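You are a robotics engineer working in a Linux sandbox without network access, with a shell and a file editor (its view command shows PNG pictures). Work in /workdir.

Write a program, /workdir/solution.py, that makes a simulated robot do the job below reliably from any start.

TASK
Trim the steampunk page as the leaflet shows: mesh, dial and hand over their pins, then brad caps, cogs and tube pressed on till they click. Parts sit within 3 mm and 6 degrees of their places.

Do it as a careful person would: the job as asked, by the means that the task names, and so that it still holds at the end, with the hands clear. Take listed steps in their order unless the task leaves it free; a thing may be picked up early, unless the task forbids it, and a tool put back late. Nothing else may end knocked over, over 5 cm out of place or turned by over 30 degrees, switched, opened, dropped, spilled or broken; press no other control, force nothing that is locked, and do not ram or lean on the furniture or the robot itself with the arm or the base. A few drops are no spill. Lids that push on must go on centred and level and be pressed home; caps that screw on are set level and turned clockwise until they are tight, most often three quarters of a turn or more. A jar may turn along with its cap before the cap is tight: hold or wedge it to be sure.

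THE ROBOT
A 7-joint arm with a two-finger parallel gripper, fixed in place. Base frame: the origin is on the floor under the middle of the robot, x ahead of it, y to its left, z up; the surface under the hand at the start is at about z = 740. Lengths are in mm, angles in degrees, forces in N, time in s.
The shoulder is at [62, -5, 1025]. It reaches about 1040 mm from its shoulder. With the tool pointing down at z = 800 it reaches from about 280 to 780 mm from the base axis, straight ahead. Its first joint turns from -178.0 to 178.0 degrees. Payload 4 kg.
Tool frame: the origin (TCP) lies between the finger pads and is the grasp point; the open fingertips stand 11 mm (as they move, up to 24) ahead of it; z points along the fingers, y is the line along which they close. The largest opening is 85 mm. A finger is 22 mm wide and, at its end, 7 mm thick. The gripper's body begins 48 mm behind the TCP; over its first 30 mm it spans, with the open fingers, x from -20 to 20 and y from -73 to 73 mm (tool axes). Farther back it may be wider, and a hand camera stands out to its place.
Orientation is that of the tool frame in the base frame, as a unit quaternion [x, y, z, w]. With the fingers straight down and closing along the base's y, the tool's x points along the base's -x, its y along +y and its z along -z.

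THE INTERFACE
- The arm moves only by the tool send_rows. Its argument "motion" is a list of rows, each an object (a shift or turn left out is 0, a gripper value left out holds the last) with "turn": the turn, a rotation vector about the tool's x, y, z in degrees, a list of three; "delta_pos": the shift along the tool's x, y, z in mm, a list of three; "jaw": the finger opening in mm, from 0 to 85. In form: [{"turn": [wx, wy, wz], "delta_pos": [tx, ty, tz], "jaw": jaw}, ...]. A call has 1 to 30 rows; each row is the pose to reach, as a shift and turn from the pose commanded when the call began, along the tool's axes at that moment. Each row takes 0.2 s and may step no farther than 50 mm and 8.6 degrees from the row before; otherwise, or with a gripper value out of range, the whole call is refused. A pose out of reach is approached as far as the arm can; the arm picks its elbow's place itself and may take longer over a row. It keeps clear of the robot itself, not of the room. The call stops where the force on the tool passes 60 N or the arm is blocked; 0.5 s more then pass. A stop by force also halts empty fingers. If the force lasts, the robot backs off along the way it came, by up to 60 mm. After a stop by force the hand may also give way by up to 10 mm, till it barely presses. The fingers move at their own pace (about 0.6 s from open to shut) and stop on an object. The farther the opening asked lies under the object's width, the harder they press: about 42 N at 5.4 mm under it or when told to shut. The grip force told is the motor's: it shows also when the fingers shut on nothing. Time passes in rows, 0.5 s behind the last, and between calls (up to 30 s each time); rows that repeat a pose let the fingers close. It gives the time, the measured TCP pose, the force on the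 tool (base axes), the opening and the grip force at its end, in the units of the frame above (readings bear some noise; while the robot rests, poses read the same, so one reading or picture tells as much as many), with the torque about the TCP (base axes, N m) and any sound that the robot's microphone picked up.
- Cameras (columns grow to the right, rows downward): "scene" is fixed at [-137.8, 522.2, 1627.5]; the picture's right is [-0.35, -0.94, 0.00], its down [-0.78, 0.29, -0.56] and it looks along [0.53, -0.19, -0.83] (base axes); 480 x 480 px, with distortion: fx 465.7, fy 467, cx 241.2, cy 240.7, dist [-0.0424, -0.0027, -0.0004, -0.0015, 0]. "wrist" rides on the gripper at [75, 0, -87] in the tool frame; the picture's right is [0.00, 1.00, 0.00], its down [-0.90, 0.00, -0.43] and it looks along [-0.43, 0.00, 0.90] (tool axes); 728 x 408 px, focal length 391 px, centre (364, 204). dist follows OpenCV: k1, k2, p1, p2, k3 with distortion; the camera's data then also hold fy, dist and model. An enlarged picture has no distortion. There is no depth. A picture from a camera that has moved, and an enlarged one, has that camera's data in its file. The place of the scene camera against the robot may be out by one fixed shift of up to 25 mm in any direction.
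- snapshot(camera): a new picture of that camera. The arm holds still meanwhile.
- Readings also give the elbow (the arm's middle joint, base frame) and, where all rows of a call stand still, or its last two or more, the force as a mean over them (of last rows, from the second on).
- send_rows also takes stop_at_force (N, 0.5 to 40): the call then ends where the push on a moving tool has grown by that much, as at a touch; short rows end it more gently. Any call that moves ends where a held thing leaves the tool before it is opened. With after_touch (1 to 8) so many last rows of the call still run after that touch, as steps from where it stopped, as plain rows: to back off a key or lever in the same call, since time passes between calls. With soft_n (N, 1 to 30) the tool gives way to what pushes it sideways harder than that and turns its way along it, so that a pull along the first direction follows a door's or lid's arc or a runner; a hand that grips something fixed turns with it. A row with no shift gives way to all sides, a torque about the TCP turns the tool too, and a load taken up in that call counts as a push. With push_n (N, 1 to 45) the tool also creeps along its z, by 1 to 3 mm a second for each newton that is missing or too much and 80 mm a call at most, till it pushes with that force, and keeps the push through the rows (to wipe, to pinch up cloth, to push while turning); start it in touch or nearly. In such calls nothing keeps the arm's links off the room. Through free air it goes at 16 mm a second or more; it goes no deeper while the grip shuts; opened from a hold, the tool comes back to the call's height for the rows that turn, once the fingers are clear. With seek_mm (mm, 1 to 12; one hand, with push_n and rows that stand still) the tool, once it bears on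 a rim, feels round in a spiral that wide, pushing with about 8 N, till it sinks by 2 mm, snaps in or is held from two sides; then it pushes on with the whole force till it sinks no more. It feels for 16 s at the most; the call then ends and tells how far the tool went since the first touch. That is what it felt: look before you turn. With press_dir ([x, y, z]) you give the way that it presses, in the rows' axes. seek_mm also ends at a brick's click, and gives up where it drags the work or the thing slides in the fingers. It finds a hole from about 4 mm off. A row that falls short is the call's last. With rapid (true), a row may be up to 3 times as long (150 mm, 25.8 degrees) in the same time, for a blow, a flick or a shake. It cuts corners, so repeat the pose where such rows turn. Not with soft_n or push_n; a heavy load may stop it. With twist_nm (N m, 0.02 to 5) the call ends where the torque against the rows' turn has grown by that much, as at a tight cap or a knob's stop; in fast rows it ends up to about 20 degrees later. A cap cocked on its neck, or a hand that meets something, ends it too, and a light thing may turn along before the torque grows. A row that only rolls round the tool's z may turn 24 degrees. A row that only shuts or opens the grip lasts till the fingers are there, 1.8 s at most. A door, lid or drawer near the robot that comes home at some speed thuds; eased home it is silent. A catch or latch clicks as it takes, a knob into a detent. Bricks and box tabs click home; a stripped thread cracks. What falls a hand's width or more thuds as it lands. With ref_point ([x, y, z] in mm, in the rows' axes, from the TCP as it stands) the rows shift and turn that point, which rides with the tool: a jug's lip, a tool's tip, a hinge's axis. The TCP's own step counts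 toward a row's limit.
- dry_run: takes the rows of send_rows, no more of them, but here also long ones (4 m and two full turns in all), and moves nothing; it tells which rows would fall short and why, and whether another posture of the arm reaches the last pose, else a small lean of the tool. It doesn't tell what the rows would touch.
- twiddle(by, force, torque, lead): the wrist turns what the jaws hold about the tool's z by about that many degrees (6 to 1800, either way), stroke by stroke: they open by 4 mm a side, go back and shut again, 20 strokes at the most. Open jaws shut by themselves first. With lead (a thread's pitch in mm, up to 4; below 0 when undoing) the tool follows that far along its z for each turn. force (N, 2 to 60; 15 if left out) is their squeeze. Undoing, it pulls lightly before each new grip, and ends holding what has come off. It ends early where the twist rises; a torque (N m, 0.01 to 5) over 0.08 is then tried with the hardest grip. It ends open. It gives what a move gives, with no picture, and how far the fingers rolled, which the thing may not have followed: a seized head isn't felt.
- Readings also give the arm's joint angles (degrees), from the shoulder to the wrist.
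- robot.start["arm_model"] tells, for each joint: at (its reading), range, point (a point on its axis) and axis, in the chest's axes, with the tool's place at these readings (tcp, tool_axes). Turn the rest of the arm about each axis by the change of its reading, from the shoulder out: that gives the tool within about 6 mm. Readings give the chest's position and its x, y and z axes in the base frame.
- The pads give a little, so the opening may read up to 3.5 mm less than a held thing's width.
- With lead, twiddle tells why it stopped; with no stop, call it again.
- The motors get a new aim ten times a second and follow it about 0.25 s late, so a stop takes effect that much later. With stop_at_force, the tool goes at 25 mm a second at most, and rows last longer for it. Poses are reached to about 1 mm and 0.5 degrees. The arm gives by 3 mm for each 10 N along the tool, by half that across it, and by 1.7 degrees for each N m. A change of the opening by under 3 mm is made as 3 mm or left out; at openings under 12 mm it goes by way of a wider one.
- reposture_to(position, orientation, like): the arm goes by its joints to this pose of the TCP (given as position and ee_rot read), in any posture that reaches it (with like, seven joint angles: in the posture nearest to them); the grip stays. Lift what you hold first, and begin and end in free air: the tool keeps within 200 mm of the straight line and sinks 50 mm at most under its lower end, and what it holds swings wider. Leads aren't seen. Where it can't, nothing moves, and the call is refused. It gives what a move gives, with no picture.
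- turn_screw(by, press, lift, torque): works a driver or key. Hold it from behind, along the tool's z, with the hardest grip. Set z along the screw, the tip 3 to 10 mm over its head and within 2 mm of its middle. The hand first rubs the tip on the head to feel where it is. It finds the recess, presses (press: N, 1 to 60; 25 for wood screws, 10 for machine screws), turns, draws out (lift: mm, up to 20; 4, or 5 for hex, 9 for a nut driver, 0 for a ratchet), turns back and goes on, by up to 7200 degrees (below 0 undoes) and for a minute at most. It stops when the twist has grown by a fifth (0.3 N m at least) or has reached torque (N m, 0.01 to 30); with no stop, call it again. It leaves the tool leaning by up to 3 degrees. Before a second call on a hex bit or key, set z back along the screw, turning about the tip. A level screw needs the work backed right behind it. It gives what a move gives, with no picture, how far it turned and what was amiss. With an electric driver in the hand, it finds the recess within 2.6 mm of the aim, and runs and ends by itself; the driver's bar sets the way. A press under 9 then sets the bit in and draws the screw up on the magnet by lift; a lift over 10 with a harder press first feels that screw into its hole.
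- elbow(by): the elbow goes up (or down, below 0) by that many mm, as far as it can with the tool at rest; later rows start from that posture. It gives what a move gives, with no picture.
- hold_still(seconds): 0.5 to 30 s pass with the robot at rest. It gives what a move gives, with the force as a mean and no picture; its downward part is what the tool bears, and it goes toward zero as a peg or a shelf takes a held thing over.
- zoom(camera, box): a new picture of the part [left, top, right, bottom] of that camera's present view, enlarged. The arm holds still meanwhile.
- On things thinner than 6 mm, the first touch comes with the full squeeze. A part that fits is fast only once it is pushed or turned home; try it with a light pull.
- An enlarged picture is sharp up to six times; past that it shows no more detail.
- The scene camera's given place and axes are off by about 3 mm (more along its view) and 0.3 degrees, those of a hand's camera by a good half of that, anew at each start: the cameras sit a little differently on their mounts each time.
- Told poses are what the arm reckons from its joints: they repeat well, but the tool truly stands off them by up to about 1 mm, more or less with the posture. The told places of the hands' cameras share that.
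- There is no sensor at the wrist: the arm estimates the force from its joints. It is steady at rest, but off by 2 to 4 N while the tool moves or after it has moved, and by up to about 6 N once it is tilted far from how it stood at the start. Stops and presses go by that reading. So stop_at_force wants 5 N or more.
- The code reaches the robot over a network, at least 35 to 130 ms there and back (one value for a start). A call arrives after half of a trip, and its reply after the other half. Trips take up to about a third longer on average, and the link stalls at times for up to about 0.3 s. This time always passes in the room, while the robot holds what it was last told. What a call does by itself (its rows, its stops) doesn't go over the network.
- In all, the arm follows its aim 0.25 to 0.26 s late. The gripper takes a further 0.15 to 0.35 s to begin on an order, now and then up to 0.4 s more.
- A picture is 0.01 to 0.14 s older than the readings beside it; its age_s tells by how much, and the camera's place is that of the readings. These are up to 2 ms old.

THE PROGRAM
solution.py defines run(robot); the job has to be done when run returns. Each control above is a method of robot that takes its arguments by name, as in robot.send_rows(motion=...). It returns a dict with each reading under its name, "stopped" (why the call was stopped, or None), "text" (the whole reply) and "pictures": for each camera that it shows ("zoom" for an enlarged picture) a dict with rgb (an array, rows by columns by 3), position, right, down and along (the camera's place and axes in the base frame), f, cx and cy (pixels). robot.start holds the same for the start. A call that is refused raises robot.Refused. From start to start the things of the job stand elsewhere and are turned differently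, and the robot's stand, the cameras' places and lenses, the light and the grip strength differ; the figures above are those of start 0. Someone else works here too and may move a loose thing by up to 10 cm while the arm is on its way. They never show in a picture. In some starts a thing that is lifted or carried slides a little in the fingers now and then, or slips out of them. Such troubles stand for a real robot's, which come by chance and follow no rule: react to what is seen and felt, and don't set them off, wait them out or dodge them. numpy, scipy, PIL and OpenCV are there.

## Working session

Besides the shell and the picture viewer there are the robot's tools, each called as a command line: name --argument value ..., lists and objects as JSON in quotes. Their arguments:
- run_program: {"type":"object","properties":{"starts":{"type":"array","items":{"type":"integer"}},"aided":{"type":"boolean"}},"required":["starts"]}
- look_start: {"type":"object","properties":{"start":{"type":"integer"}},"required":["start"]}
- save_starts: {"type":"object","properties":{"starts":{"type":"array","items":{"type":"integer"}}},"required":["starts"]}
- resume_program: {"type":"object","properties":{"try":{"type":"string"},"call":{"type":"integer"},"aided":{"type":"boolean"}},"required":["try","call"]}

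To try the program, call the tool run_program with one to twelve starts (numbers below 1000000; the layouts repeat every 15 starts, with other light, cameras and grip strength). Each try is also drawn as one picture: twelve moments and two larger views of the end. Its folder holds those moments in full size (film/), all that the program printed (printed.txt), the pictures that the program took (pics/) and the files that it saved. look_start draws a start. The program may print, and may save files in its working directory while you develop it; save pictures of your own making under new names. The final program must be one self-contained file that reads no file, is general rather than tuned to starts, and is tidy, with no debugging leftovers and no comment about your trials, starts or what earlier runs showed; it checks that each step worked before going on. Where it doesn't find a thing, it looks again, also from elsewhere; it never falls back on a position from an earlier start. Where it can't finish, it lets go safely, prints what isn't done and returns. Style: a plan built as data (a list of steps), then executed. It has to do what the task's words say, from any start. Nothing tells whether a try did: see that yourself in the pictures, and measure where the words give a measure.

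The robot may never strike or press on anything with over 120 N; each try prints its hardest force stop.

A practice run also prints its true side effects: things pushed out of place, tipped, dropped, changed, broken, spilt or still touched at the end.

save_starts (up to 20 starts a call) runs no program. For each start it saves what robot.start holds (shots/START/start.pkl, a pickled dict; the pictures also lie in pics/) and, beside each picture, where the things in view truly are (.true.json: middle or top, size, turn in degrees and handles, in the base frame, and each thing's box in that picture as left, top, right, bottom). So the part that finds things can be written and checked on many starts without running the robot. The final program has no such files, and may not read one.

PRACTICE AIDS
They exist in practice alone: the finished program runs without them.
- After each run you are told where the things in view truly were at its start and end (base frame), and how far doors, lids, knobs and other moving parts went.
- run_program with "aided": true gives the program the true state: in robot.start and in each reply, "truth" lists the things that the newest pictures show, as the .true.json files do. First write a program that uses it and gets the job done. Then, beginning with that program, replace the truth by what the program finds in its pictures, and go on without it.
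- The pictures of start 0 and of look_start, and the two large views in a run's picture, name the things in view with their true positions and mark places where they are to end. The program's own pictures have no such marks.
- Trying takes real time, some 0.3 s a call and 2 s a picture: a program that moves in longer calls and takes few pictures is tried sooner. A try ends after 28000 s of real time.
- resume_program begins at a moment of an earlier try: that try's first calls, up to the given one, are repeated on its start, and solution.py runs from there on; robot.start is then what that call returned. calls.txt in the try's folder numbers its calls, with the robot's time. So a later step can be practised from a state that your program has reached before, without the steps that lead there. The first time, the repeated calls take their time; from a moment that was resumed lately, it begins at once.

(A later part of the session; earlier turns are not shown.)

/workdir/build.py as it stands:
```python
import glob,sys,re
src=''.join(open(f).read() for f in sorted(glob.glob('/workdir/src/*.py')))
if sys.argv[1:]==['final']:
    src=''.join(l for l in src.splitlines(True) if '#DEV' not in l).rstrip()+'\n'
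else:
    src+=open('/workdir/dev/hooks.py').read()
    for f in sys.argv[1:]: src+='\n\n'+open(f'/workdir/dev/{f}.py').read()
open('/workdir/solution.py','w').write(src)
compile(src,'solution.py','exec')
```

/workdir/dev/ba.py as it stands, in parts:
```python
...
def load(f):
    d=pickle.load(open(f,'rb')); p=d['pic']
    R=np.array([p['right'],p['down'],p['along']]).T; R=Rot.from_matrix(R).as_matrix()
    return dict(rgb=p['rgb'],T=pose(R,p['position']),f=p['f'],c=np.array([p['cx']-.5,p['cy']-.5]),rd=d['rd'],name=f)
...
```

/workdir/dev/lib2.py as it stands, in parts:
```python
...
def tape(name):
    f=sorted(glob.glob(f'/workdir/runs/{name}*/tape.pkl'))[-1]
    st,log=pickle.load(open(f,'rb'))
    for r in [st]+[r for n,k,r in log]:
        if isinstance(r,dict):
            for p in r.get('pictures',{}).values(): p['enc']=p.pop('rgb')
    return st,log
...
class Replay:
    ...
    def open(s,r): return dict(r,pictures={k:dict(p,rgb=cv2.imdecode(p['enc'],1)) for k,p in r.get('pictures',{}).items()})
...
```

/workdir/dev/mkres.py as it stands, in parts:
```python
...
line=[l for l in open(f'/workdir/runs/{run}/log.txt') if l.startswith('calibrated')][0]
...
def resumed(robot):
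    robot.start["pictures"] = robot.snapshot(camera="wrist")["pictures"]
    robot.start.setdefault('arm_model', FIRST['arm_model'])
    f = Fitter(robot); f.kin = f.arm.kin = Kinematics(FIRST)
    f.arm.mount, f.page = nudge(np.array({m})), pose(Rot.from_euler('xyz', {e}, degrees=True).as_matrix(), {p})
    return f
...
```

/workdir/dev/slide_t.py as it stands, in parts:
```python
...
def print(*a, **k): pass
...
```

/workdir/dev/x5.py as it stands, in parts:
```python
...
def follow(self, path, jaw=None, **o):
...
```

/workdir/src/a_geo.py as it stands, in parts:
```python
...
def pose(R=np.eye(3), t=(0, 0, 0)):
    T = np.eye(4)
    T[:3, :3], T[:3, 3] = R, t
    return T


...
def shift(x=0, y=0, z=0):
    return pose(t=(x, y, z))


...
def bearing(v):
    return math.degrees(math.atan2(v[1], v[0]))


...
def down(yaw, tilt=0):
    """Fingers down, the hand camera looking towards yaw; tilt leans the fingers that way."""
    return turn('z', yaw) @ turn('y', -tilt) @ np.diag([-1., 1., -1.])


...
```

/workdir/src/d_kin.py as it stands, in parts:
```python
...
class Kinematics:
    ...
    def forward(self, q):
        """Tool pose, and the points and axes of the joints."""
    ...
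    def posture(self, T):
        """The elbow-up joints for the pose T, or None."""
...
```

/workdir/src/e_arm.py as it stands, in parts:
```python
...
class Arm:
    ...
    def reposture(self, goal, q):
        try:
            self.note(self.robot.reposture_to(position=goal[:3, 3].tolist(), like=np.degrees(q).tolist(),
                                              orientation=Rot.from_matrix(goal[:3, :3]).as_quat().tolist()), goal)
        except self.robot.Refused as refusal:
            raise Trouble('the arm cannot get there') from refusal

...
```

```bash
cd /workdir && ls runs/038_start102 | head; tail -50 runs/038_start102/calls.txt | cut -c1-330; cat dev/calls.py | head -40
```

```text
calls.txt
film
film.png
pics
printed.txt
solution.py
256 412.2 s send_rows
257 412.9 s send_rows
258 413.6 s send_rows
259 414.3 s send_rows
260 415.0 s send_rows
261 415.7 s send_rows
262 416.4 s send_rows
263 417.1 s send_rows
264 417.8 s send_rows
265 418.5 s send_rows
266 419.2 s send_rows
267 419.9 s send_rows
268 420.6 s send_rows
269 421.3 s send_rows
270 422.0 s send_rows
271 422.7 s send_rows
272 423.4 s send_rows
273 424.1 s send_rows
274 424.8 s send_rows
275 425.5 s send_rows
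276 426.2 s send_rows
277 426.9 s send_rows
278 427.6 s send_rows
279 429.6 s send_rows
280 429.6 s zoom
281 431.2 s send_rows
282 431.3 s zoom
283 433.5 s send_rows
284 433.5 s zoom
285 435.1 s send_rows
286 435.2 s zoom
287 436.8 s send_rows
288 436.9 s zoom
289 438.5 s send_rows
290 438.5 s zoom
291 439.7 s send_rows
292 439.8 s zoom
293 441.4 s send_rows
294 441.4 s zoom
295 443.0 s send_rows
296 443.0 s zoom
297 444.6 s send_rows
298 444.7 s zoom
299 446.1 s send_rows
300 446.1 s zoom
301 447.7 s send_rows
302 447.8 s zoom
303 454.5 s send_rows
304 456.5 s elbow
305 456.6 s zoom
exec(open('/workdir/dev/lib2.py').read())
st,log=tape(sys.argv[1]); lo,hi=map(int,sys.argv[2:4]); names=sys.argv[4:]
for i in range(lo,hi+1):
    nm,kw,r=log[i]
    if 'position' not in r: print(i,nm); continue
    tr=[(t['centre'],t.get('yaw'),t.get('tilt')) for t in r.get('truth') or [] if any(n in t['name'] for n in names) and norm(np.array(t['centre'][:2])-r['position'][:2])<45]
    print(i,r['t'],len(kw.get('motion',[])),{k:v for k,v in kw.items() if k not in('motion','press_dir')},np.round(r['position'],1),np.round(Rot.from_quat(r['ee_rot']).as_euler('xyz',degrees=True),1),r['contact_force'],r['gripper_width'],r.get('heard',''),tr)
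```

View /workdir/runs/038_start102/film.png

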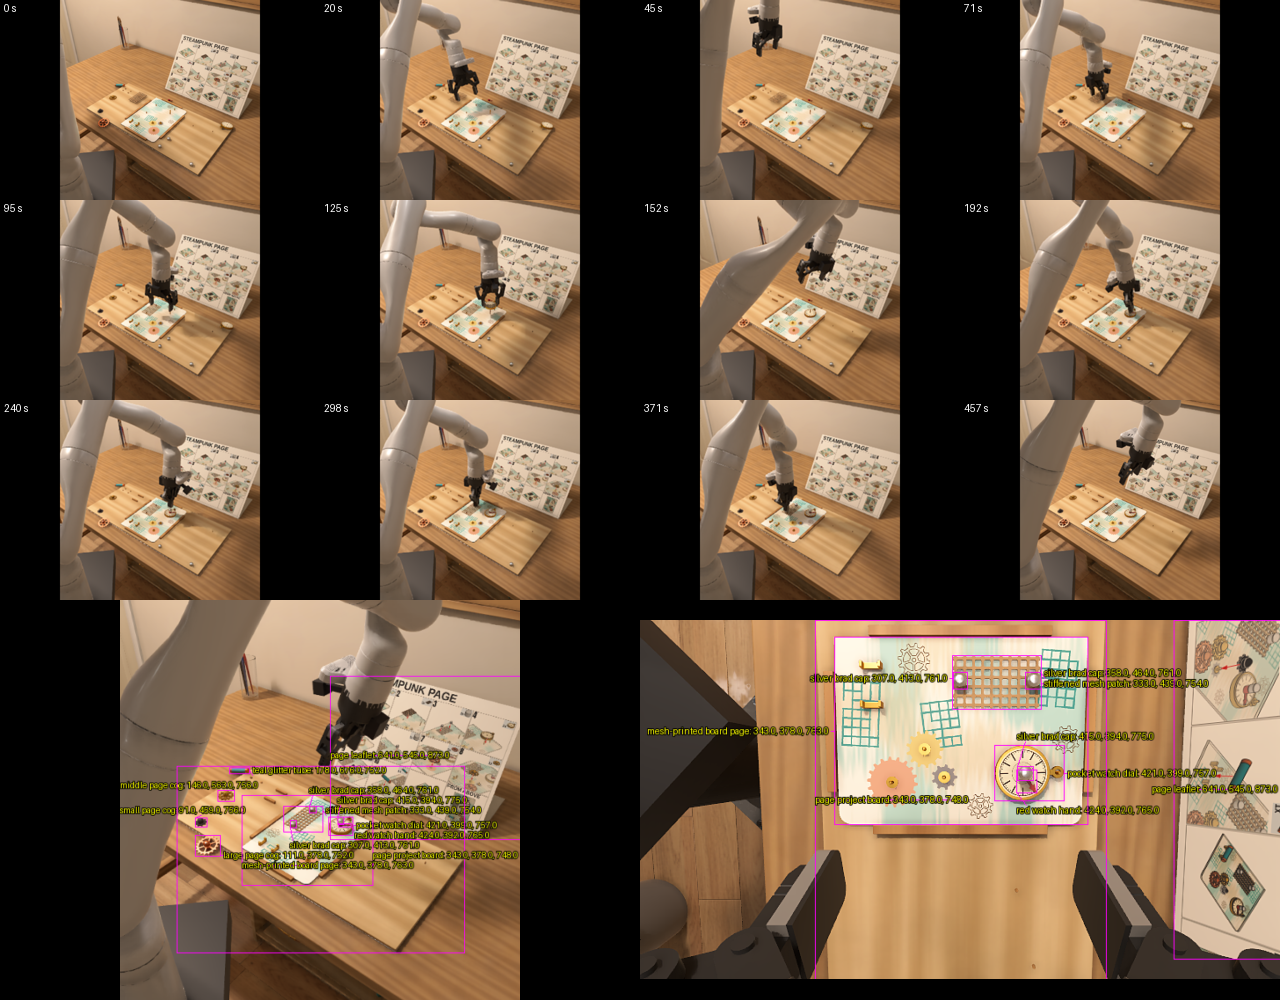

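```bash
cd /workdir && sed -n 205,258p runs/038_start102/calls.txt | tr '\n' ';'; cat dev/hooks.py dev/main.py; python build.py main
```

```text
205 355.2 s send_rows;206 356.8 s send_rows;207 358.1 s send_rows;208 359.3 s send_rows;209 361.0 s send_rows;210 361.1 s zoom;211 362.6 s send_rows;212 362.7 s zoom;213 364.9 s send_rows;214 368.9 s send_rows;215 370.6 s send_rows;216 372.4 s send_rows;217 374.1 s send_rows;218 375.5 s send_rows;219 376.7 s send_rows;220 378.7 s send_rows;221 378.7 s zoom;222 381.1 s send_rows;223 381.2 s zoom;224 382.8 s send_rows;225 382.9 s zoom;226 387.6 s send_rows;227 388.6 s send_rows;228 391.1 s send_rows;229 392.3 s send_rows;230 393.1 s send_rows;231 393.9 s send_rows;232 394.7 s send_rows;233 395.5 s send_rows;234 396.5 s send_rows;235 397.2 s send_rows;236 397.9 s send_rows;237 398.6 s send_rows;238 399.3 s send_rows;239 400.0 s send_rows;240 400.7 s send_rows;241 401.4 s send_rows;242 402.2 s send_rows;243 403.0 s send_rows;244 403.7 s send_rows;245 404.4 s send_rows;246 405.2 s send_rows;247 405.9 s send_rows;248 406.6 s send_rows;249 407.3 s send_rows;250 408.0 s send_rows;251 408.7 s send_rows;252 409.4 s send_rows;253 410.1 s send_rows;254 410.8 s send_rows;255 411.5 s send_rows;256 412.2 s send_rows;257 412.9 s send_rows;258 413.6 s send_rows;

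import pickle, time, traceback
np.set_printoptions(suppress=True, precision=2, linewidth=200)
class Tape:
    def __init__(s, robot):
        s.robot, s.start, s.Refused, s.log = robot, robot.start, robot.Refused, []
        s.truth = {}
        s.see(robot.start)
    def see(s, r):
        if r.get('truth'): s.last_truth = r['truth']
    def __getattr__(s, name):
        def call(**kw):
            try:
                r = getattr(s.robot, name)(**kw)
            except s.Refused as e:
                s.log.append((name, kw, 'refused: %s' % e)); print('REFUSED', name, e); raise
            s.log.append((name, kw, r)); s.see(r)
            return r
        return call
    def save(s):
        def pack(r):
            if isinstance(r, dict) and r.get('pictures'):
                r = dict(r, pictures={k: dict(p, rgb=cv2.imencode('.png', p['rgb'])[1]) for k, p in r['pictures'].items()})
            return r
        pickle.dump((pack(s.start), [(n, k, pack(r)) for n, k, r in s.log]), open('tape.pkl', 'wb'))
import builtins
_log = []
import re
def print(*a, end='\n'):
    _log.append(re.sub(r' +', ' ', re.sub(r'np.(float|int)\d\d|array', '', ' '.join(map(str, a)))) + end)
    open('log.txt', 'w').write(''.join(_log))
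_run = run
def run(robot):
    robot = Tape(robot)
    try:
        _run(robot)
    except Exception:
        traceback.print_exc(); print(traceback.format_exc())
    robot.save()
```

run_program --starts '[102]' --aided true

```text
start 102: the program ran to its end; ended at 719 s after 426 calls; force stops 0; side effects: none; picture: runs/039_start102/film.png
truly, at the start (base frame, mm): stiffened mesh patch middle [272.0, 541.0, 758.0], turned -45.0 degrees; pocket watch dial middle [644.0, 283.0, 753.0], turned 113.0 degrees; red watch hand middle [435.0, 508.0, 749.0], turned 24.0 degrees; silver brad cap middle [384.0, 237.0, 755.0], turned -25.0 degrees; silver brad cap middle [344.0, 201.0, 755.0], turned 133.0 degrees; silver brad cap middle [446.0, 100.0, 755.0], turned -31.0 degrees; large page cog middle [111.0, 378.0, 752.0], turned -46.0 degrees; middle page cog middle [146.0, 563.0, 756.0], turned 122.0 degrees; small page cog middle [91.0, 459.0, 756.0], turned 34.0 degrees; teal glitter tube middle [179.0, 676.0, 752.0], turned -27.0 degrees
truly, at the end (base frame, mm): stiffened mesh patch middle [332.0, 438.0, 754.0], turned -45.0 degrees; pocket watch dial middle [420.0, 399.0, 757.0], turned -44.0 degrees; red watch hand middle [423.0, 392.0, 765.0], turned -14.0 degrees; silver brad cap middle [415.0, 394.0, 775.0], turned -144.0 degrees; silver brad cap middle [358.0, 464.0, 761.0], turned 23.0 degrees; silver brad cap middle [307.0, 413.0, 761.0], turned -141.0 degrees; large page cog middle [329.0, 294.0, 762.0], turned -105.0 degrees; middle page cog middle [329.0, 341.0, 762.0], turned -45.0 degrees; small page cog middle [363.0, 335.0, 762.0], turned -125.0 degrees; teal glitter tube middle [248.0, 349.0, 764.0],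 turned 135.0 degrees; mesh-printed board page middle [343.0, 379.0, 763.0], turned -45.0 degrees; page project board middle [343.0, 378.0, 748.0], turned -45.0 degrees; page leaflet middle [641.0, 545.0, 873.0], turned -44.0 degrees
```

```bash
cd /workdir && cat dev/mkres.py dev/res.py; cat dev/lib2.py; cat > solution.py <<'E'
def run(robot):
    print(robot.start['text'])
E
python - <<'E'
exec(open('/workdir/dev/lib2.py').read())
st,log=tape('039_start102')
for i,(n,k,r) in enumerate(log):
    if isinstance(r,dict) and r.get('stopped'): print(i,r['t'],n,r['stopped'],r['position'],r['joint angles'])
E
```

```text
import pickle,sys,re
run=sys.argv[1]
st,log=pickle.load(open(f'/workdir/runs/{run}/tape.pkl','rb'))
first={k:st[k] for k in ('arm_model','chest axes','chest position','ee_rot','position')}
line=[l for l in open(f'/workdir/runs/{run}/log.txt') if l.startswith('calibrated')][0]
m,p,e=[[float(x) for x in g.split()] for g in re.findall(r'\[([^\]]*)\]',line)[:3]]
open('/workdir/dev/res.py','w').write(f'''FIRST = {first!r}
def resumed(robot):
    robot.start["pictures"] = robot.snapshot(camera="wrist")["pictures"]
    robot.start.setdefault('arm_model', FIRST['arm_model'])
    f = Fitter(robot); f.kin = f.arm.kin = Kinematics(FIRST)
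    f.arm.mount, f.page = nudge(np.array({m})), pose(Rot.from_euler('xyz', {e}, degrees=True).as_matrix(), {p})
    return f
def true(robot, name):
    return [t for t in robot.last_truth if name in t['name']][0]
''')
FIRST = {'arm_model': {'at': [23.79, 27.27, -16.39, 75.77, 7.57, 77.98, 140.02], 'range': [[-175.0, 175.0], [-126.0, 126.0], [-175.0, 175.0], [2.0, 145.0], [-175.0, 175.0], [-117.0, 117.0], [-175.0, 175.0]], 'point': [[60.0, 0.0, -128.4], [62.2, -4.9, 0.0], [153.0, 28.1, 187.0], [237.2, 72.0, 374.8], [389.4, 208.0, 332.3], [468.7, 274.8, 310.3], [468.6, 275.0, 142.9]], 'axis': [[0.0, 0.0, 1.0], [-0.4033, 0.9151, 0.0], [-0.4193, -0.1848, -0.8888], [-0.6164, 0.7768, 0.1293], [-0.7491, -0.629, 0.2077], [-0.643, 0.7659, 0.0005], [-0.0001, -0.0007, 1.0]], 'slides': [False, False, False, False, False, False, False], 'tcp': [468.6, 275.1, 0.8], 'tool_axes': [[-1.0, -0.0006, -0.0001], [-0.0006, 1.0, 0.0007], [0.0001, 0.0007, -1.0]]}, 'chest axes': [[1.0, 0.0, 0.0], [0.0, 1.0, 0.0], [0.0, 0.0, 1.0]], 'chest position': [-0.1, 0.2, 1024.8], 'ee_rot': [0.0, 1.0, 0.0, 0.0], 'position': [468.6, 274.9, 1025.7]}
def resumed(robot):
    robot.start["pictures"] = robot.snapshot(camera="wrist")["pictures"]
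    robot.start.setdefault('arm_model', FIRST['arm_model'])
    f = Fitter(robot); f.kin = f.arm.kin = Kinematics(FIRST)
    f.arm.mount, f.page = nudge(np.array([0.24, -1.79, 0.09, -0.12, 0.03, -0.0])), pose(Rot.from_euler('xyz', [0.05, -0.03, -45.01], degrees=True).as_matrix(), [307.18, 413.95, 753.13])
    return f
def true(robot, name):
    return [t for t in robot.last_truth if name in t['name']][0]
import glob,sys,os,json,pickle,time
exec(''.join(open(f).read() for f in sorted(glob.glob('/workdir/src/*.py'))))
np.set_printoptions(suppress=True,precision=2,linewidth=190)
_s=open('/workdir/dev/lib.py').read()
exec(_s[_s.index('def loadv'):])
def mkview(d):
    v=View.__new__(View); v.__dict__.update(d); v.blurs={}; return v
def truth(s):
    d=json.load(open(f'/workdir/shots/{s}/pics/000_scene.true.json'))
    return d if isinstance(d,list) else d['things'] if 'things' in d else d[list(d)[0]]
def truepage(L):
    m=[t for t in L if 'patch' in t['name']][0]
    return pose(turn('z', m['yaw']), m['centre']) @ shift(165, -65, 753 - m['centre'][2])
class Fake:
    class Refused(Exception): pass
    def __init__(s,n):
        s.start=pickle.load(open(f'/workdir/shots/{n}/start.pkl','rb')); s.k=Kinematics(s.start); s.q=s.k.q0.copy(); s.T=s.k.tool.copy(); s.w=85; s.t=0
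    def rep(s): return dict(stopped=None,text='',t=s.t,position=s.T[:3,3].copy(),ee_rot=Rot.from_matrix(s.T[:3,:3]).as_quat(),gripper_width=s.w,**{'joint angles':np.degrees(s.q)})
    def send_rows(s,motion,**kw):
        T0=s.T; prev=np.eye(4); assert len(motion)<=30
        for r in motion:
            N=nudge(np.r_[r['delta_pos'],r['turn']]); x=offset(prev,N); prev=N
            assert norm(x[:3])<=50 and norm(x[3:])<=8.6,x
            q=s.k.solve(T0@N,s.q,margin=0,tidy=.3); s.w=r.get('jaw',s.w); s.t+=.2
            if q is None: print('   SHORT'); break
            s.q,s.T=q,T0@N
        return s.rep()
    def reposture_to(s,position,orientation,like):
        s.q=np.radians(like); s.T=pose(Rot.from_quat(orientation).as_matrix(),position); return s.rep()
    def snapshot(s,camera): return dict(pictures=s.start['pictures'])
    def zoom(s,camera,box): return dict(pictures=dict(zoom=s.start['pictures'][camera]))
def dataset():
    out={}
    for f in sorted(glob.glob('/workdir/runs/00[89]_start*/data.pkl')):
        d=pickle.load(open(f,'rb')); n=int(f.split('start')[1].split('/')[0])
        d['cal']=[mkview(v) for v in d['cal']]; d['survey']=[mkview(v) for v in d['survey']]
        d['close']=[(a,t,[mkview(v) for v in vs]) for a,t,vs in d['close']]
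        out[n]=d
    return out
def ortho(v,page,x0,x1,y0,y1,res=1.,z=-4):
    X,Y=np.meshgrid(np.arange(x0,x1,res),np.arange(y1,y0,-res))
    uv=v.project(apply(page,np.stack([X,Y,X*0+z],-1)))
    return v.sample(uv,.5),v.shows(uv)
NAMES={'patch':'mesh','dial':'dial','watch hand':'hand','brad':'cap','large':'large cog','middle':'middle cog','small':'small cog','tube':'tube'}
def kname(n):
    for k,v in NAMES.items():
        if k in n: return v
def nearest_truth(a,t,vs):
    c=[x for x in t if kname(x['name'])==kname(a)]
    if not c: return None
    return min(c,key=lambda x:norm(vs[0].project(np.array(x['centre']))-vs[0].size/2))
def tape(name):
    f=sorted(glob.glob(f'/workdir/runs/{name}*/tape.pkl'))[-1]
    st,log=pickle.load(open(f,'rb'))
    for r in [st]+[r for n,k,r in log]:
        if isinstance(r,dict):
            for p in r.get('pictures',{}).values(): p['enc']=p.pop('rgb')
    return st,log
def img(r):
    p=list(r['pictures'].values())[-1]; return cv2.imdecode(p['enc'],1)
def pic(r):
    p=list(r['pictures'].values())[-1]; return dict(p,rgb=img(r))
def extra(r): return [l for l in r['text'].splitlines() if not l.startswith(('t:','position','chest','elbow','joint','ee_rot','wrist_t','contact_f','gripper_w','grasp_f','mean force','picture'))]
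class Replay:
    class Refused(Exception): pass
    class End(Exception): pass
    def __init__(s,name,until=10**9):
        st,s.log=tape(name); s.i=0; s.until=until; s.start=s.open(st)
    def open(s,r): return dict(r,pictures={k:dict(p,rgb=cv2.imdecode(p['enc'],1)) for k,p in r.get('pictures',{}).items()})
    def __getattr__(s,name):
        def call(**kw):
            if s.i>=min(s.until,len(s.log)): raise s.End()
            n,k,r=s.log[s.i]; s.i+=1
            assert n==name,(s.i,n,name)
            if isinstance(r,str): raise s.Refused(r)
            return s.open(r)
        return call
139 246.6 send_rows stopped in row 13: the force on the tool changed by as much as was asked; the commanded pose now lies on the row's line, as far along as the tool got [414.8, 394.0, 806.4] [51.2, 44.4, 5.8, 87.4, -5.5, 48.4, -88.4]
181 319.7 send_rows stopped in row 17: the force on the tool changed by as much as was asked; the commanded pose now lies on the row's line, as far along as the tool got [357.8, 464.2, 792.1] [62.9, 48.1, 10.4, 82.9, -10.3, 49.9, -94.4]
217 385.4 send_rows stopped in row 17: the force on the tool changed by as much as was asked; the commanded pose now lies on the row's line, as far along as the tool got [306.9, 412.9, 792.3] [63.7, 41.3, 7.5, 98.4, -7.7, 41.0, -97.2]
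231 410.6 send_rows stopped in row 8: the arm was blocked (arm near the robot's body); the commanded pose is now the measured one [87.8, 317.6, 821.6] [95.8, 23.5, 11.3, 129.9, -5.2, 25.5, 13.0]
232 412.1 send_rows stopped in row 5: the arm was blocked (arm near the robot's body); the commanded pose is now the measured one [90.7, 325.8, 822.2] [95.9, 23.8, 10.5, 129.1, -1.8, 25.2, -11.7]
233 413.5 send_rows stopped in row 5: the arm was blocked (arm near the robot's body); the commanded pose is now the measured one [93.4, 333.1, 823.2] [95.5, 24.0, 9.5, 128.4, 1.3, 24.9, -32.9]
234 414.4 send_rows stopped in row 2: the arm was blocked (arm near the robot's body); the commanded pose is now the measured one [93.8, 333.5, 823.1] [96.0, 24.0, 10.1, 128.5, 1.0, 24.7, -34.4]
235 415.2 send_rows stopped in row 2: the arm was blocked (arm near the robot's body); the commanded pose is now the measured one [93.7, 333.7, 823.2] [96.0, 23.9, 10.0, 128.5, 1.1, 24.6, -34.5]
236 416.0 send_rows stopped in row 2: the arm was blocked (arm near the robot's body); the commanded pose is now the measured one [93.9, 333.7, 823.3] [96.0, 23.9, 10.1, 128.5, 1.0, 24.7, -34.8]
237 416.8 send_rows stopped in row 2: the arm was blocked (arm near the robot's body); the commanded pose is now the measured one [93.9, 333.8, 823.4] [96.0, 23.9, 10.0, 128.5, 1.1, 24.7, -34.9]
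238 417.6 send_rows stopped in row 2: the arm was blocked (arm near the robot's body); the commanded pose is now the measured one [93.9, 333.9, 823.5] [95.9, 23.9, 9.9, 128.5, 1.2, 24.7, -34.9]
264 469.1 send_rows stopped in row 14: the force on the tool changed by as much as was asked; the commanded pose now lies on the row's line, as far along as the tool got [328.8, 293.5, 794.2] [35.4, 35.6, -16.9, 114.4, 18.4, 32.5, 70.2]
300 533.2 send_rows stopped in row 15: the force on the tool changed by as much as was asked; the commanded pose now lies on the row's line, as far along as the tool got [329.3, 341.3, 794.1] [57.2, 37.1, 8.1, 107.9, -8.1, 35.6, -89.3]
337 607.2 send_rows stopped in row 14: the force on the tool changed by as much as was asked; the commanded pose now lies on the row's line, as far along as the tool got [363.2, 334.4, 794.2] [37.6, 39.7, -14.9, 104.0, 15.2, 38.1, 73.8]
370 666.2 send_rows stopped in row 16: the force on the tool changed by as much as was asked; the commanded pose now lies on the row's line, as far along as the tool got [248.6, 349.0, 794.4] [46.5, 36.1, -21.1, 114.8, 22.9, 32.9, 51.6]
```

resume_program --try "038_start102" --call 228

```text
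start 102: the program ran to its end; ended at 391 s after 0 calls; force stops 0; side effects: none; picture: runs/040_start102/film.png
truly, at the start (base frame, mm): stiffened mesh patch middle [272.0, 541.0, 758.0], turned -45.0 degrees; pocket watch dial middle [644.0, 283.0, 753.0], turned 113.0 degrees; red watch hand middle [435.0, 508.0, 749.0], turned 24.0 degrees; silver brad cap middle [384.0, 237.0, 755.0], turned -25.0 degrees; silver brad cap middle [344.0, 201.0, 755.0], turned 133.0 degrees; silver brad cap middle [446.0, 100.0, 755.0], turned -31.0 degrees; large page cog middle [111.0, 378.0, 752.0], turned -46.0 degrees; middle page cog middle [146.0, 563.0, 756.0], turned 122.0 degrees; small page cog middle [91.0, 459.0, 756.0], turned 34.0 degrees; teal glitter tube middle [179.0, 676.0, 752.0], turned -27.0 degrees
truly, at the end (base frame, mm): stiffened mesh patch middle [333.0, 439.0, 754.0], turned -45.0 degrees; pocket watch dial middle [421.0, 399.0, 757.0], turned -44.0 degrees; red watch hand middle [424.0, 392.0, 765.0], turned -10.0 degrees; silver brad cap middle [415.0, 394.0, 775.0], turned -67.0 degrees; silver brad cap middle [358.0, 464.0, 761.0], turned 78.0 degrees; silver brad cap middle [307.0, 413.0, 761.0], turned -85.0 degrees; large page cog middle [111.0, 378.0, 752.0], turned -46.0 degrees; middle page cog middle [146.0, 563.0, 756.0], turned 122.0 degrees; small page cog middle [91.0, 459.0, 756.0], turned 34.0 degrees; teal glitter tube middle [178.0, 676.0, 752.0], turned -27.0 degrees; mesh-printed board page middle [343.0, 378.0, 763.0], turned -45.0 degrees; page project board middle [343.0, 378.0, 748.0], turned -45.0 degrees
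t: 391.1
position: [101.6, 358.7, 827.7]
ee_rot: [0.992, -0.088, 0.06, -0.061]
contact_force: [-0.1, 0.1, -0.3]
wrist_torque: [0.01, 0.06, 0.06]
gripper_width: 85.3
grasp_force: 0.0
joint angles: [95.9, 24.2, 8.3, 127.1, 10.1, 22.7, -107.8]
elbow: [47.0, 173.2, 1408.1]
joints allow a turn about the tool's z of: [0.0, -350.0]
chest position: [-0.2, 0.0, 1024.8]
chest axes: [[1.0, 0.0, 0.0], [0.0, 1.0, 0.0], [0.0, 0.0, 1.0]]
stops so far: 3
stopped in row 10: the arm was blocked (arm near the robot's body); the commanded pose is now the measured one
```

resume_program --try "038_start102" --call 240

```text
start 102: the program ran to its end; ended at 401 s after 0 calls; force stops 0; side effects: none; picture: runs/041_start102/film.png
truly, at the start (base frame, mm): stiffened mesh patch middle [272.0, 541.0, 758.0], turned -45.0 degrees; pocket watch dial middle [644.0, 283.0, 753.0], turned 113.0 degrees; red watch hand middle [435.0, 508.0, 749.0], turned 24.0 degrees; silver brad cap middle [384.0, 237.0, 755.0], turned -25.0 degrees; silver brad cap middle [344.0, 201.0, 755.0], turned 133.0 degrees; silver brad cap middle [446.0, 100.0, 755.0], turned -31.0 degrees; large page cog middle [111.0, 378.0, 752.0], turned -46.0 degrees; middle page cog middle [146.0, 563.0, 756.0], turned 122.0 degrees; small page cog middle [91.0, 459.0, 756.0], turned 34.0 degrees; teal glitter tube middle [179.0, 676.0, 752.0], turned -27.0 degrees
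truly, at the end (base frame, mm): stiffened mesh patch middle [333.0, 439.0, 754.0], turned -45.0 degrees; pocket watch dial middle [421.0, 399.0, 757.0], turned -44.0 degrees; red watch hand middle [424.0, 392.0, 765.0], turned -10.0 degrees; silver brad cap middle [415.0, 394.0, 775.0], turned -67.0 degrees; silver brad cap middle [358.0, 464.0, 761.0], turned 78.0 degrees; silver brad cap middle [307.0, 413.0, 761.0], turned -85.0 degrees; large page cog middle [111.0, 378.0, 752.0], turned -46.0 degrees; middle page cog middle [146.0, 563.0, 756.0], turned 122.0 degrees; small page cog middle [91.0, 459.0, 756.0], turned 34.0 degrees; teal glitter tube middle [178.0, 676.0, 752.0], turned -27.0 degrees; mesh-printed board page middle [343.0, 378.0, 763.0], turned -45.0 degrees; page project board middle [343.0, 378.0, 748.0], turned -45.0 degrees
t: 400.7
position: [96.4, 361.2, 828.2]
ee_rot: [0.974, -0.212, 0.052, -0.067]
contact_force: [0.2, -0.2, -0.7]
wrist_torque: [0.14, 0.07, 0.0]
gripper_width: 85.3
grasp_force: 0.0
joint angles: [97.2, 24.4, 8.8, 126.5, 9.4, 23.3, -122.4]
elbow: [44.0, 174.2, 1408.1]
joints allow a turn about the tool's z of: [0.0, -360.0]
chest position: [-0.2, 0.0, 1024.8]
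chest axes: [[1.0, 0.0, 0.0], [0.0, 1.0, 0.0], [0.0, 0.0, 1.0]]
stops so far: 15
stopped in row 1: the arm was blocked (arm near the robot's body); the commanded pose is now the measured one
```

```bash
cd /workdir && OMP_NUM_THREADS=1 python - <<'E'
exec(open('/workdir/dev/lib2.py').read())
stops=[];oks=[]
for f in sorted(glob.glob('/workdir/runs/0*/tape.pkl')):
    try: st,log=pickle.load(open(f,'rb'))
    except Exception as e: continue
    for i,(n,k,r) in enumerate(log):
        if isinstance(r,dict) and 'position' in r and 'joint angles' in r:
            row=np.r_[r['position'],r['ee_rot'],r['joint angles']]
            if "robot's body" in str(r.get('stopped')):
                stops.append(row); last=(f,i)
                R=Rot.from_quat(r['ee_rot']).as_matrix()
                if len(stops)<2 or norm(stops[-1][:3]-stops[-2][:3])>2: print(f[14:26],i,r['position'],'r',round(norm(r['position'][:2])),'camdir',round((bearing(R[:,0])-bearing(r['position'])+180)%360-180),'lean',R[:,2].round(2),r['joint angles'],r['gripper_width'])
            elif n=='send_rows' and not r.get('stopped'): oks.append(np.r_[row,r['gripper_width']])
pickle.dump((np.array(stops),np.array(oks)),open('/workdir/dev/keep.pkl','wb'))
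print(len(stops),len(oks))
E
cat > solution.py <<'E'
def run(robot):
    print(robot.start['text'][:60])
    for rows in ([dict(turn=[0,0,8*k]) for k in range(1,12)], [dict(turn=[0,0,-8*k]) for k in range(1,12)]):
        r = robot.dry_run(motion=rows)
        print({k:v for k,v in r.items() if k not in ('pictures',)})
E
```

```text
021_start57/ 226 [97.4, 345.7, 824.3] r 359 camdir -51 lean [ 0.09  0.08 -0.99] [95.8, 24.1, 9.6, 128.0, 3.3, 23.2, -66.6] 85.1
021_start57/ 231 [49.8, 400.7, 825.5] r 404 camdir -58 lean [ 0.04  0.04 -1.  ] [96.2, 29.5, 4.3, 115.1, 0.4, 33.5, -67.4] 85.1
026_start57/ 383 [87.3, 318.5, 820.5] r 330 camdir 20 lean [ 0.04  0.03 -1.  ] [96.2, 23.7, 11.8, 129.9, -6.1, 25.3, 14.9] 85.1
026_start57/ 384 [88.8, 322.7, 821.5] r 335 camdir 9 lean [ 0.05  0.03 -1.  ] [95.5, 23.7, 10.5, 129.3, -3.2, 25.4, 0.2] 85.1
026_start57/ 386 [92.8, 335.4, 823.3] r 348 camdir -23 lean [ 0.08  0.05 -1.  ] [95.9, 24.0, 9.6, 128.3, 1.5, 24.5, -37.5] 85.1
039_start102 231 [87.8, 317.6, 821.6] r 330 camdir 19 lean [ 0.04  0.03 -1.  ] [95.8, 23.5, 11.3, 129.9, -5.2, 25.5, 13.0] 85.3
039_start102 232 [90.7, 325.8, 822.2] r 338 camdir -1 lean [ 0.06  0.04 -1.  ] [95.9, 23.8, 10.5, 129.1, -1.8, 25.2, -11.7] 85.3
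039_start102 233 [93.4, 333.1, 823.2] r 346 camdir -19 lean [ 0.08  0.05 -1.  ] [95.5, 24.0, 9.5, 128.4, 1.3, 24.9, -32.9] 85.3
14 13861
```

resume_program --try "038_start102" --call 240

```text
start 102: the program ran to its end; ended at 401 s after 2 calls; force stops 0; side effects: none; picture: runs/042_start102/film.png
truly, at the start (base frame, mm): stiffened mesh patch middle [272.0, 541.0, 758.0], turned -45.0 degrees; pocket watch dial middle [644.0, 283.0, 753.0], turned 113.0 degrees; red watch hand middle [435.0, 508.0, 749.0], turned 24.0 degrees; silver brad cap middle [384.0, 237.0, 755.0], turned -25.0 degrees; silver brad cap middle [344.0, 201.0, 755.0], turned 133.0 degrees; silver brad cap middle [446.0, 100.0, 755.0], turned -31.0 degrees; large page cog middle [111.0, 378.0, 752.0], turned -46.0 degrees; middle page cog middle [146.0, 563.0, 756.0], turned 122.0 degrees; small page cog middle [91.0, 459.0, 756.0], turned 34.0 degrees; teal glitter tube middle [179.0, 676.0, 752.0], turned -27.0 degrees
truly, at the end (base frame, mm): stiffened mesh patch middle [333.0, 439.0, 754.0], turned -45.0 degrees; pocket watch dial middle [421.0, 399.0, 757.0], turned -44.0 degrees; red watch hand middle [424.0, 392.0, 765.0], turned -10.0 degrees; silver brad cap middle [415.0, 394.0, 775.0], turned -67.0 degrees; silver brad cap middle [358.0, 464.0, 761.0], turned 78.0 degrees; silver brad cap middle [307.0, 413.0, 761.0], turned -85.0 degrees; large page cog middle [111.0, 378.0, 752.0], turned -46.0 degrees; middle page cog middle [146.0, 563.0, 756.0], turned 122.0 degrees; small page cog middle [91.0, 459.0, 756.0], turned 34.0 degrees; teal glitter tube middle [178.0, 676.0, 752.0], turned -27.0 degrees; mesh-printed board page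 middle [343.0, 378.0, 763.0], turned -45.0 degrees; page project board middle [343.0, 378.0, 748.0], turned -45.0 degrees
t: 400.7
position: [96.4, 361.2, 828.2]
ee_rot: [0.974, -0.2
{'stopped': None, 'text': "would fall short: row 7, 8, 9, 10, 11 (row 7: the arm would meet the robot's body; short by 0.0 mm and 3.0 degrees; another posture of the arm reaches the last pose)", 'would fall short': "row 7, 8, 9, 10, 11 (row 7: the arm would meet the robot's body; short by 0.0 mm and 3.0 degrees; another posture of the arm reaches the last pose)"}
{'stopped': None, 'text': 'every row is in reach', 'every row is in reach': ''}
```

```bash
cd /workdir && OMP_NUM_THREADS=1 python - <<'E'
exec(open('/workdir/dev/lib2.py').read())
stops,oks=pickle.load(open('/workdir/dev/keep.pkl','rb'))
o=oks[oks[:,7]>90]
print(len(o))
seen=[]
for r in o[np.argsort(o[:,7])]:
    if not any(norm(r[7:11]-s)<4 for s in seen):
        seen.append(r[7:11]); print(r[:3].round(),r[7:14].round())
print(oks[:,7].min(), np.sort(norm(oks[:,:2],axis=1))[:10])
E
cat shots/57/pics/000_scene.json | head -30; ls runs/038_start102/film
```

```text
765
[308. 412. 820.] [  90.   47.   52.   99.  -44.   56. -106.]
[109. 730. 826.] [90. 59.  8. 53. -6. 54. 24.]
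[ 17. 510. 819.] [90. 42. -7. 90.  6. 48. 48.]
[236. 718. 823.] [ 90.  60.  23.  54. -10.  51. -31.]
[132. 581. 820.] [ 90.  50.  14.  74. -13.  58.   9.]
[ 45. 532. 829.] [90. 43. -2. 86.  2. 52. 52.]
[175. 678. 772.] [  90.   73.   24.   32.  -12.   81. -107.]
[ 145.  623. 1038.] [  90.   40.    7.   52.    6.   80. -132.]
[264. 641. 827.] [ 90.  52.  27.  75. -18.  41. -36.]
[313. 441. 834.] [  90.   56.   40.   74.  -12.   74. -118.]
[153. 475. 819.] [  90.   39.   18.   97.  -16.   46. -123.]
[234. 337. 788.] [ 90.  41.  23. 110.   2.  42. -99.]
[166. 498. 819.] [  90.   42.   20.   92.  -18.   49. -111.]
[169. 618. 832.] [ 90.  55.  24.  61. -21.  68. -30.]
[183. 510. 803.] [  90.   46.   24.   89.  -22.   50. -126.]
[ 11. 653. 768.] [ 90.  63. -10.  54.  10.  64.  24.]
[ 11. 653. 824.] [ 90.  59. -10.  51.  10.  70.  24.]
[144. 436. 777.] [  90.   40.   17.  107.  -19.   35. -111.]
[143. 602. 777.] [  91.   56.   18.   69.  -18.   58. -139.]
[146. 563. 776.] [ 91.  52.  18.  79. -18.  52.  -6.]
[ 203.  522. 1042.] [  91.   38.   25.   56.   -6.   93. -115.]
[  83.  700. 1029.] [ 91.  41.  14.  55. -20.  65.  60.]
[143. 602. 823.] [  91.   53.   19.   67.  -17.   63. -140.]
[ 37. 407. 824.] [ 91.  31.  -3. 112.   3.  37. -52.]
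[192. 781. 821.] [ 91.  71.  27.  31. -15.  64. -32.]
[146. 564. 822.] [ 91.  48.  18.  77. -16.  57.  -7.]
[108. 823. 823.] [ 91.  79.  16.   9.  -6.  74. -28.]
[154. 475. 777.] [  91.   44.   20.   99.  -21.   41. -119.]
[201. 432. 823.] [ 91.  38.  29. 103. -25.  46.  -8.]
[244. 369. 824.] [ 91.  36.  40. 112. -33.  44. -64.]
[248. 542. 819.] [  91.   53.   40.   77.  -35.   63. -103.]
[234. 337. 830.] [ 91.  36.  24. 109.   3.  48. -99.]
[176. 678. 826.] [  91.   71.   34.   27.  -21.   89. -104.]
[118. 526. 784.] [ 92.  47.  14.  88. -14.  46. -97.]
[212. 527. 801.] [ 92.  50.  32.  84. -30.  55. -96.]
[170. 504. 773.] [  92.   44.   -2.  118.  101.   29. -148.]
[171. 505. 821.] [  92.   38.   -2.  117.   87.   28. -132.]
[248. 348. 824.] [ 92.  36.  44. 115. -36.  43. -72.]
[108. 824. 776.] [ 92.  80.  16.  15.  -6.  67. -28.]
[144. 435. 819.] [  92.   36.   19.  106.  -17.   41. -113.]
[272. 519. 819.] [ 92.  54.  47.  80. -41.  64. -83.]
[ 58. 604. 820.] [ 92.  52.   4.  68.  -3.  60. -41.]
[137. 615. 829.] [ 92.  54.  21.  63. -18.  66. -20.]
[180. 510. 774.] [ 92.  49.  26.  90. -27.  47. -15.]
[176. 678. 780.] [  92.   74.   34.   30.  -22.   83. -104.]
[153. 475. 819.] [  92.   40.   21.   97.  -19.   46. -121.]
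[149. 598. 777.] [  93.   56.   23.   70.  -23.   58. -113.]
[124. 522. 828.] [ 93.  43.  16.  88. -14.  52.  64.]
[  4. 572. 820.] [93. 48. -5. 76.  4. 56. 51.]
[213. 445. 835.] [  93.   39.   34.  100.  -28.   50. -109.]
[116. 656. 819.] [ 93.  60.  21.  51. -19.  72. -88.]
[ 33. 365. 825.] [ 93.  28.  -2. 119.   2.  33. -23.]
[308. 438. 841.] [  93.   56.   44.   75.  -15.   74. -116.]
[149. 598. 823.] [  93.   53.   24.   68.  -21.   63. -114.]
[237. 491. 819.] [  93.   47.   39.   90.  -34.   56. -101.]
[181. 511. 819.] [ 93.  45.  29.  88. -25.  53. -15.]
[239. 720. 822.] [ 93.  62.  33.  54. -21.  52. -25.]
[146. 586. 786.] [ 93.  54.  23.  73. -23.  57. -58.]
[258. 686. 822.] [ 93.  59.  34.  61. -22.  50. -24.]
[134. 509. 838.] [  93.   41.   19.   90.  -16.   52. -120.]
[259. 686. 780.] [ 93.  62.  33.  64. -24.  44. -23.]
[277. 656. 821.] [ 94.  57.  36.  68. -23.  47. -21.]
[ 145.  624. 1038.] [  94.   40.   15.   51.    0.   81. -129.]
[167. 501. 818.] [  94.   49.  -14.  126.  113.   62. -168.]
[306. 485. 819.] [ 94.  57.  60.  85. -52.  68. -80.]
[306. 504. 837.] [  94.   64.   51.   59.  -23.   83. -112.]
[108. 375. 780.] [ 94.  32.   6. 128.  26.  12. -10.]
[167. 502. 780.] [  94.   56.  -14.  124.  116.   65. -173.]
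[318. 535. 827.] [ 94.  47.  37.  93. -21.  32.  -8.]
[ 11. 653. 823.] [94. 59.  0. 52. -0. 70. 30.]
[240. 429. 785.] [  94.   52.   21.   87.    9.   60. -129.]
[106. 545. 823.] [ 94.  46.  16.  82. -14.  54. -34.]
[ 11. 653. 768.] [94. 62.  1. 54. -1. 63. 30.]
[207. 558. 825.] [  94.   51.   42.   81.  -44.   61. -106.]
[108. 375. 829.] [  94.   25.    7.  126.   13.   21. -146.]
[284. 384. 823.] [ 95.  45.  56. 106. -47.  55. -62.]
[305. 507. 834.] [  95.   66.   56.   59.  -26.   84. -110.]
[ 37. 452. 829.] [ 95.  35.   4. 103.  -3.  43. -14.]
[ 48. 628. 829.] [95. 54. 10. 61. -9. 65. 26.]
[179. 514. 815.] [ 95.  46.  32.  88. -28.  54. -13.]
[247. 360. 824.] [ 95.  38.  48. 113. -39.  46. -64.]
[ 101.  602. 1038.] [  96.   36.    9.   58.    5.   79. -136.]
[176. 509. 772.] [ 96.  44.  19. 104.  -9.  23. -34.]
[124. 504. 834.] [ 96.  34.   7. 107.  20.  27.  50.]
[ 52. 619. 773.] [96. 73.  1. 32.  9. 92. 57.]
[ 52. 619. 830.] [96. 70.  1. 28.  9. 99. 58.]
[176. 444. 777.] [ 96.  38.  25. 130.  47. -15. 122.]
[ 28. 782. 820.] [96. 69. 10. 31. -8. 66. -8.]
[165. 464. 776.] [ 96.  39.  22. 126.  47. -11. 120.]
[108. 375. 773.] [  96.   34.   10.  129.   15.   10. -149.]
[143. 494. 837.] [ 97.  40.  26.  93. -21.  52. -27.]
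[166. 556. 777.] [  97.   54.   33.   80.  -33.   55. -107.]
[  70.  567. 1038.] [  97.   31.    4.   67.    8.   75. -141.]
[105. 820. 824.] [ 97.  67.  15.  42.   2.  46. -33.]
[ 24. 704. 828.] [ 97.  70.  20.  27. -19.  85. -36.]
[ 81. 653. 824.] [  97.   59.   21.   54.  -17.   69. -119.]
[ 81. 653. 768.] [  97.   63.   20.   56.  -18.   63. -118.]
[128. 506. 772.] [ 97.  42.  10. 108.  22.  18.  46.]
[166. 502. 776.] [  97.   56.  -10.  125.  116.   62. -175.]
[132. 525. 778.] [ 97.  44.  16.  99.  -8.  30. -86.]
[237. 491. 819.] [ 97.  50.  47.  90. -41.  59. -96.]
[106. 820. 769.] [ 97.  71.  16.  43.   2.  41. -35.]
[176. 509. 821.] [ 97.  38.  21. 103.  -7.  29. -34.]
[  61.  635. 1013.] [  97.   31.    2.   75.   16.   53. -150.]
[ 56. 443. 830.] [  97.   30.   -4.  116.   36.   28. -149.]
[180. 524. 819.] [ 97.  47.  35.  86. -30.  56. -24.]
[166. 556. 823.] [  97.   50.   35.   79.  -30.   60. -109.]
[ 78. 537. 827.] [ 98.  44.  16.  85. -14.  53. -34.]
[244. 538. 907.] [ 98.  47.  35.  70.  -8.  70. -14.]
[ 145.  624. 1038.] [  98.   41.   25.   51.   -6.   81. -126.]
[105. 450. 773.] [  98.   38.   11.  115.    6.   18. -118.]
[265. 540. 836.] [  98.   67.   55.   54.  -27.   87. -111.]
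[104. 448. 829.] [  98.   31.   11.  113.    7.   27. -118.]
[171. 505. 772.] [  98.   44.    7.  118.  101.   23. -150.]
[ 99. 495. 822.] [  98.   41.   20.   94.  -17.   48. -120.]
[171. 504. 821.] [  98.   37.    7.  118.   84.   23. -131.]
[132. 525. 829.] [ 98.  39.  18.  97.  -7.  36. -86.]
[104. 456. 770.] [ 98.  44.  -9. 127. 106.  38.  29.]
[283. 384. 822.] [ 98.  46.  43.  99. -13.  52. -99.]
[271. 472. 839.] [  99.   59.   48.   71.  -18.   77. -113.]
[226. 443. 820.] [ 99.  44.  46. 100. -38.  52. -93.]
[ 30. 781. 821.] [ 99.  70.  24.  31. -22.  67.  -4.]
[184. 528. 820.] [ 99.  49.  40.  85. -35.  58. -48.]
[ 103.  671. 1038.] [  99.   50.   29.   34.  -13.   90. -128.]
[104. 456. 826.] [ 99.  35.  -8. 126.  92.  36.  45.]
[149. 598. 819.] [  99.   55.   36.   69.  -30.   65. -110.]
[ 206.  556. 1036.] [  99.   33.   33.   69.   -7.   72. -117.]
[357. 478. 825.] [ 99.  59.  50.  81. -14.  55. -83.]
[ 92. 458. 777.] [ 100.   42.   21.  104.  -23.   38. -132.]
[ 176.  588. 1036.] [ 100.   36.   31.   62.   -8.   76. -120.]
[ 82. 515. 819.] [100.  43.  20.  91. -18.  50. -86.]
[  38.  601. 1038.] [ 100.   36.    6.   58.    6.   79. -142.]
[216. 510. 819.] [100.  52.  50.  87. -43.  62. -43.]
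[160. 794. 768.] [100.  75.  34.  37.  -9.  54. -55.]
[143. 601. 819.] [ 100.   57.   40.   68.  -36.   68. -128.]
[128. 504. 774.] [ 101.   42.   16.  109.    9.   17. -121.]
[160. 794. 823.] [101.  72.  36.  34. -10.  59. -52.]
[128. 504. 830.] [ 101.   35.   16.  107.    9.   25. -119.]
[280. 388. 821.] [101.  48.  47.  98. -17.  53. -97.]
[ 50. 623. 829.] [ 101.   72.   29.   26.  -16.  101. -114.]
[ 101.  601. 1039.] [ 101.   37.   21.   59.   -3.   78. -131.]
[ 92. 459. 819.] [ 101.   38.   23.  102.  -20.   44. -134.]
[  33.  670. 1015.] [ 102.   36.    7.   66.    9.   56. -148.]
[ 51. 620. 782.] [ 102.   74.   28.   31.  -16.   94. -114.]
[108. 543. 823.] [102.  47.  30.  84. -26.  56. -25.]
[171. 504. 773.] [ 102.   45.   12.  119.  103.   20. -154.]
[168. 463. 818.] [102.  43.  40. 100. -35.  50. -67.]
[208. 528. 824.] [ 102.   63.   39.   60.   -9.   81. -119.]
[171. 505. 821.] [ 102.   38.   12.  118.   82.   20. -130.]
[ 50. 623. 829.] [ 102.   73.   37.   26.  -24.  101. -112.]
[165. 556. 819.] [ 102.   53.   45.   80.  -40.   63. -102.]
[ 56. 443. 782.] [ 103.   36.    4.  119.   40.   19. -154.]
[ 37. 575. 778.] [103.  53.  21.  78. -21.  53. -93.]
[ 22. 598. 831.] [103.  63.  15.  45.  -3.  87. -22.]
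[ 73. 581. 828.] [ 103.   68.   20.   38.    1.   97. -121.]
[ 77. 577. 771.] [ 103.   71.   20.   42.    0.   90. -122.]
[241. 496. 826.] [ 103.   57.   49.   76.  -23.   69. -103.]
[102. 815. 823.] [104.  68.  35.  45. -23.  46. -22.]
[ 91. 458. 776.] [104.  43.  27. 104. -29.  40. -86.]
[ 36. 575. 823.] [104.  49.  22.  76. -19.  59. -95.]
[ 24. 595. 772.] [104.  66.  16.  49.  -5.  80. -22.]
[132. 581. 818.] [104.  55.  42.  74. -38.  65. -95.]
[ 100.  601. 1038.] [ 104.   37.   26.   59.   -6.   78. -129.]
[171. 505. 803.] [ 104.   40.   15.  118.   90.   18. -140.]
[219. 491. 819.] [104.  54.  59.  91. -51.  65. -81.]
[ 23. 596. 827.] [105.  62.  18.  48.  -5.  85. -41.]
[117. 527. 818.] [105.  48.  38.  87. -33.  57. -83.]
[181. 513. 818.] [105.  52.  52.  89. -45.  62. -91.]
[ 91. 458. 823.] [106.  38.  30. 102. -26.  46. -89.]
[148. 598. 819.] [106.  61.  56.  69. -50.  74. -98.]
[  69.  637. 1038.] [ 106.   44.   33.   48.  -14.   84. -129.]
[176. 509. 821.] [107.  42.  37. 103. -28.  32. -16.]
[243. 575. 841.] [107.  62.  54.  67. -22.  67. -82.]
[152. 475. 819.] [ 107.   46.   47.   98.  -40.   54. -103.]
[144. 435. 818.] [107.  41.  44. 106. -37.  48. -94.]
[ 86. 553. 773.] [108.  47.  22.  98.  -6.  26.  -8.]
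[ 73. 581. 827.] [ 108.   70.   39.   38.  -15.   98. -114.]
[232. 340. 827.] [108.  44.  51. 109. -20.  51. -76.]
[ 37. 576. 777.] [108.  55.  32.  78. -31.  56. -86.]
[ 37. 575. 823.] [109.  51.  33.  76. -29.  61. -88.]
[240. 428. 823.] [ 109.   57.   50.   86.  -15.   65. -108.]
[ 13. 539. 773.] [ 110.   46.   12.   96.    6.   30. -137.]
[ 86. 553. 829.] [110.  41.  24.  96.  -6.  34.  -6.]
[ 14. 539. 828.] [ 110.   40.   13.   95.    6.   38. -136.]
[ 84. 552. 774.] [111.  47.  26.  98. -15.  27. -70.]
[ 91. 455. 819.] [ 112.   41.   41.  104.  -35.   49. -108.]
[ 84. 552. 830.] [113.  42.  29.  96. -12.  34. -71.]
[130. 524. 828.] [113.  44.  42.  98. -32.  41. -65.]
[171. 505. 821.] [ 114.   40.   29.  118.   67.   10. -119.]
[ 100.  601. 1037.] [ 114.   41.   51.   60.  -23.   80. -118.]
[ 92. 460. 819.] [ 114.   43.   44.  103.  -38.   50. -118.]
-69.3 [268.92 271.57 284.49 284.82 285.21 286.42 287.31 287.6  288.   298.57]
00_0s.png
01_20s.png
02_45s.png
03_71s.png
04_95s.png
05_125s.png
06_152s.png
07_192s.png
08_240s.png
09_298s.png
10_371s.png
11_457s.pngcat: shots/57/pics/000_scene.json: No such file or directory
```

```bash
cd /workdir && python dev/mkres.py 039_start102 && cat > dev/x6.py <<'E'
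def _run(robot):
    f = resumed(robot); arm = f.arm
    for r, z, yaw in ((330, 830, 0), (400, 830, 0), (450, 830, 0), (500, 830, 0), (600, 830, 0), (400, 1030, 0), (500, 1030, 0), (600, 1030, 0), (400, 830, 90), (400, 830, -90)):
        def at(b): return pose(down(b + 180 + yaw), (60 + r * math.cos(math.radians(b)), r * math.sin(math.radians(b)), z))
        try:
            up = shift(z=max(0, 920 - z)) @ at(75)
            arm.line(shift(z=max(0, 900 - arm.T[2, 3])) @ arm.aim)
            print('   up', arm.reply['stopped'], np.degrees(arm.q).round(1))
            arm.reposture(up, f.kin.posture(up))
            arm.line(at(75))
        except Trouble as e:
            print(r, z, e); continue
        s = arm.follow([at(b) for b in np.arange(77, 125, 2.)])
        _, pts, _ = f.kin.forward(arm.q)
        print(r, z, yaw, s and s[:60], np.degrees(arm.q).round(1), arm.T[:3, 3].round(), 'elbow', pts[3].round(), 'wrist', pts[5].round())
        b = bearing(arm.T[:3, 3] - (60, 0, 0))
        arm.follow([at(x) for x in np.arange(b - 2, 75, -3.)])
E
python build.py res x6 main
```

```text
(no output)
```

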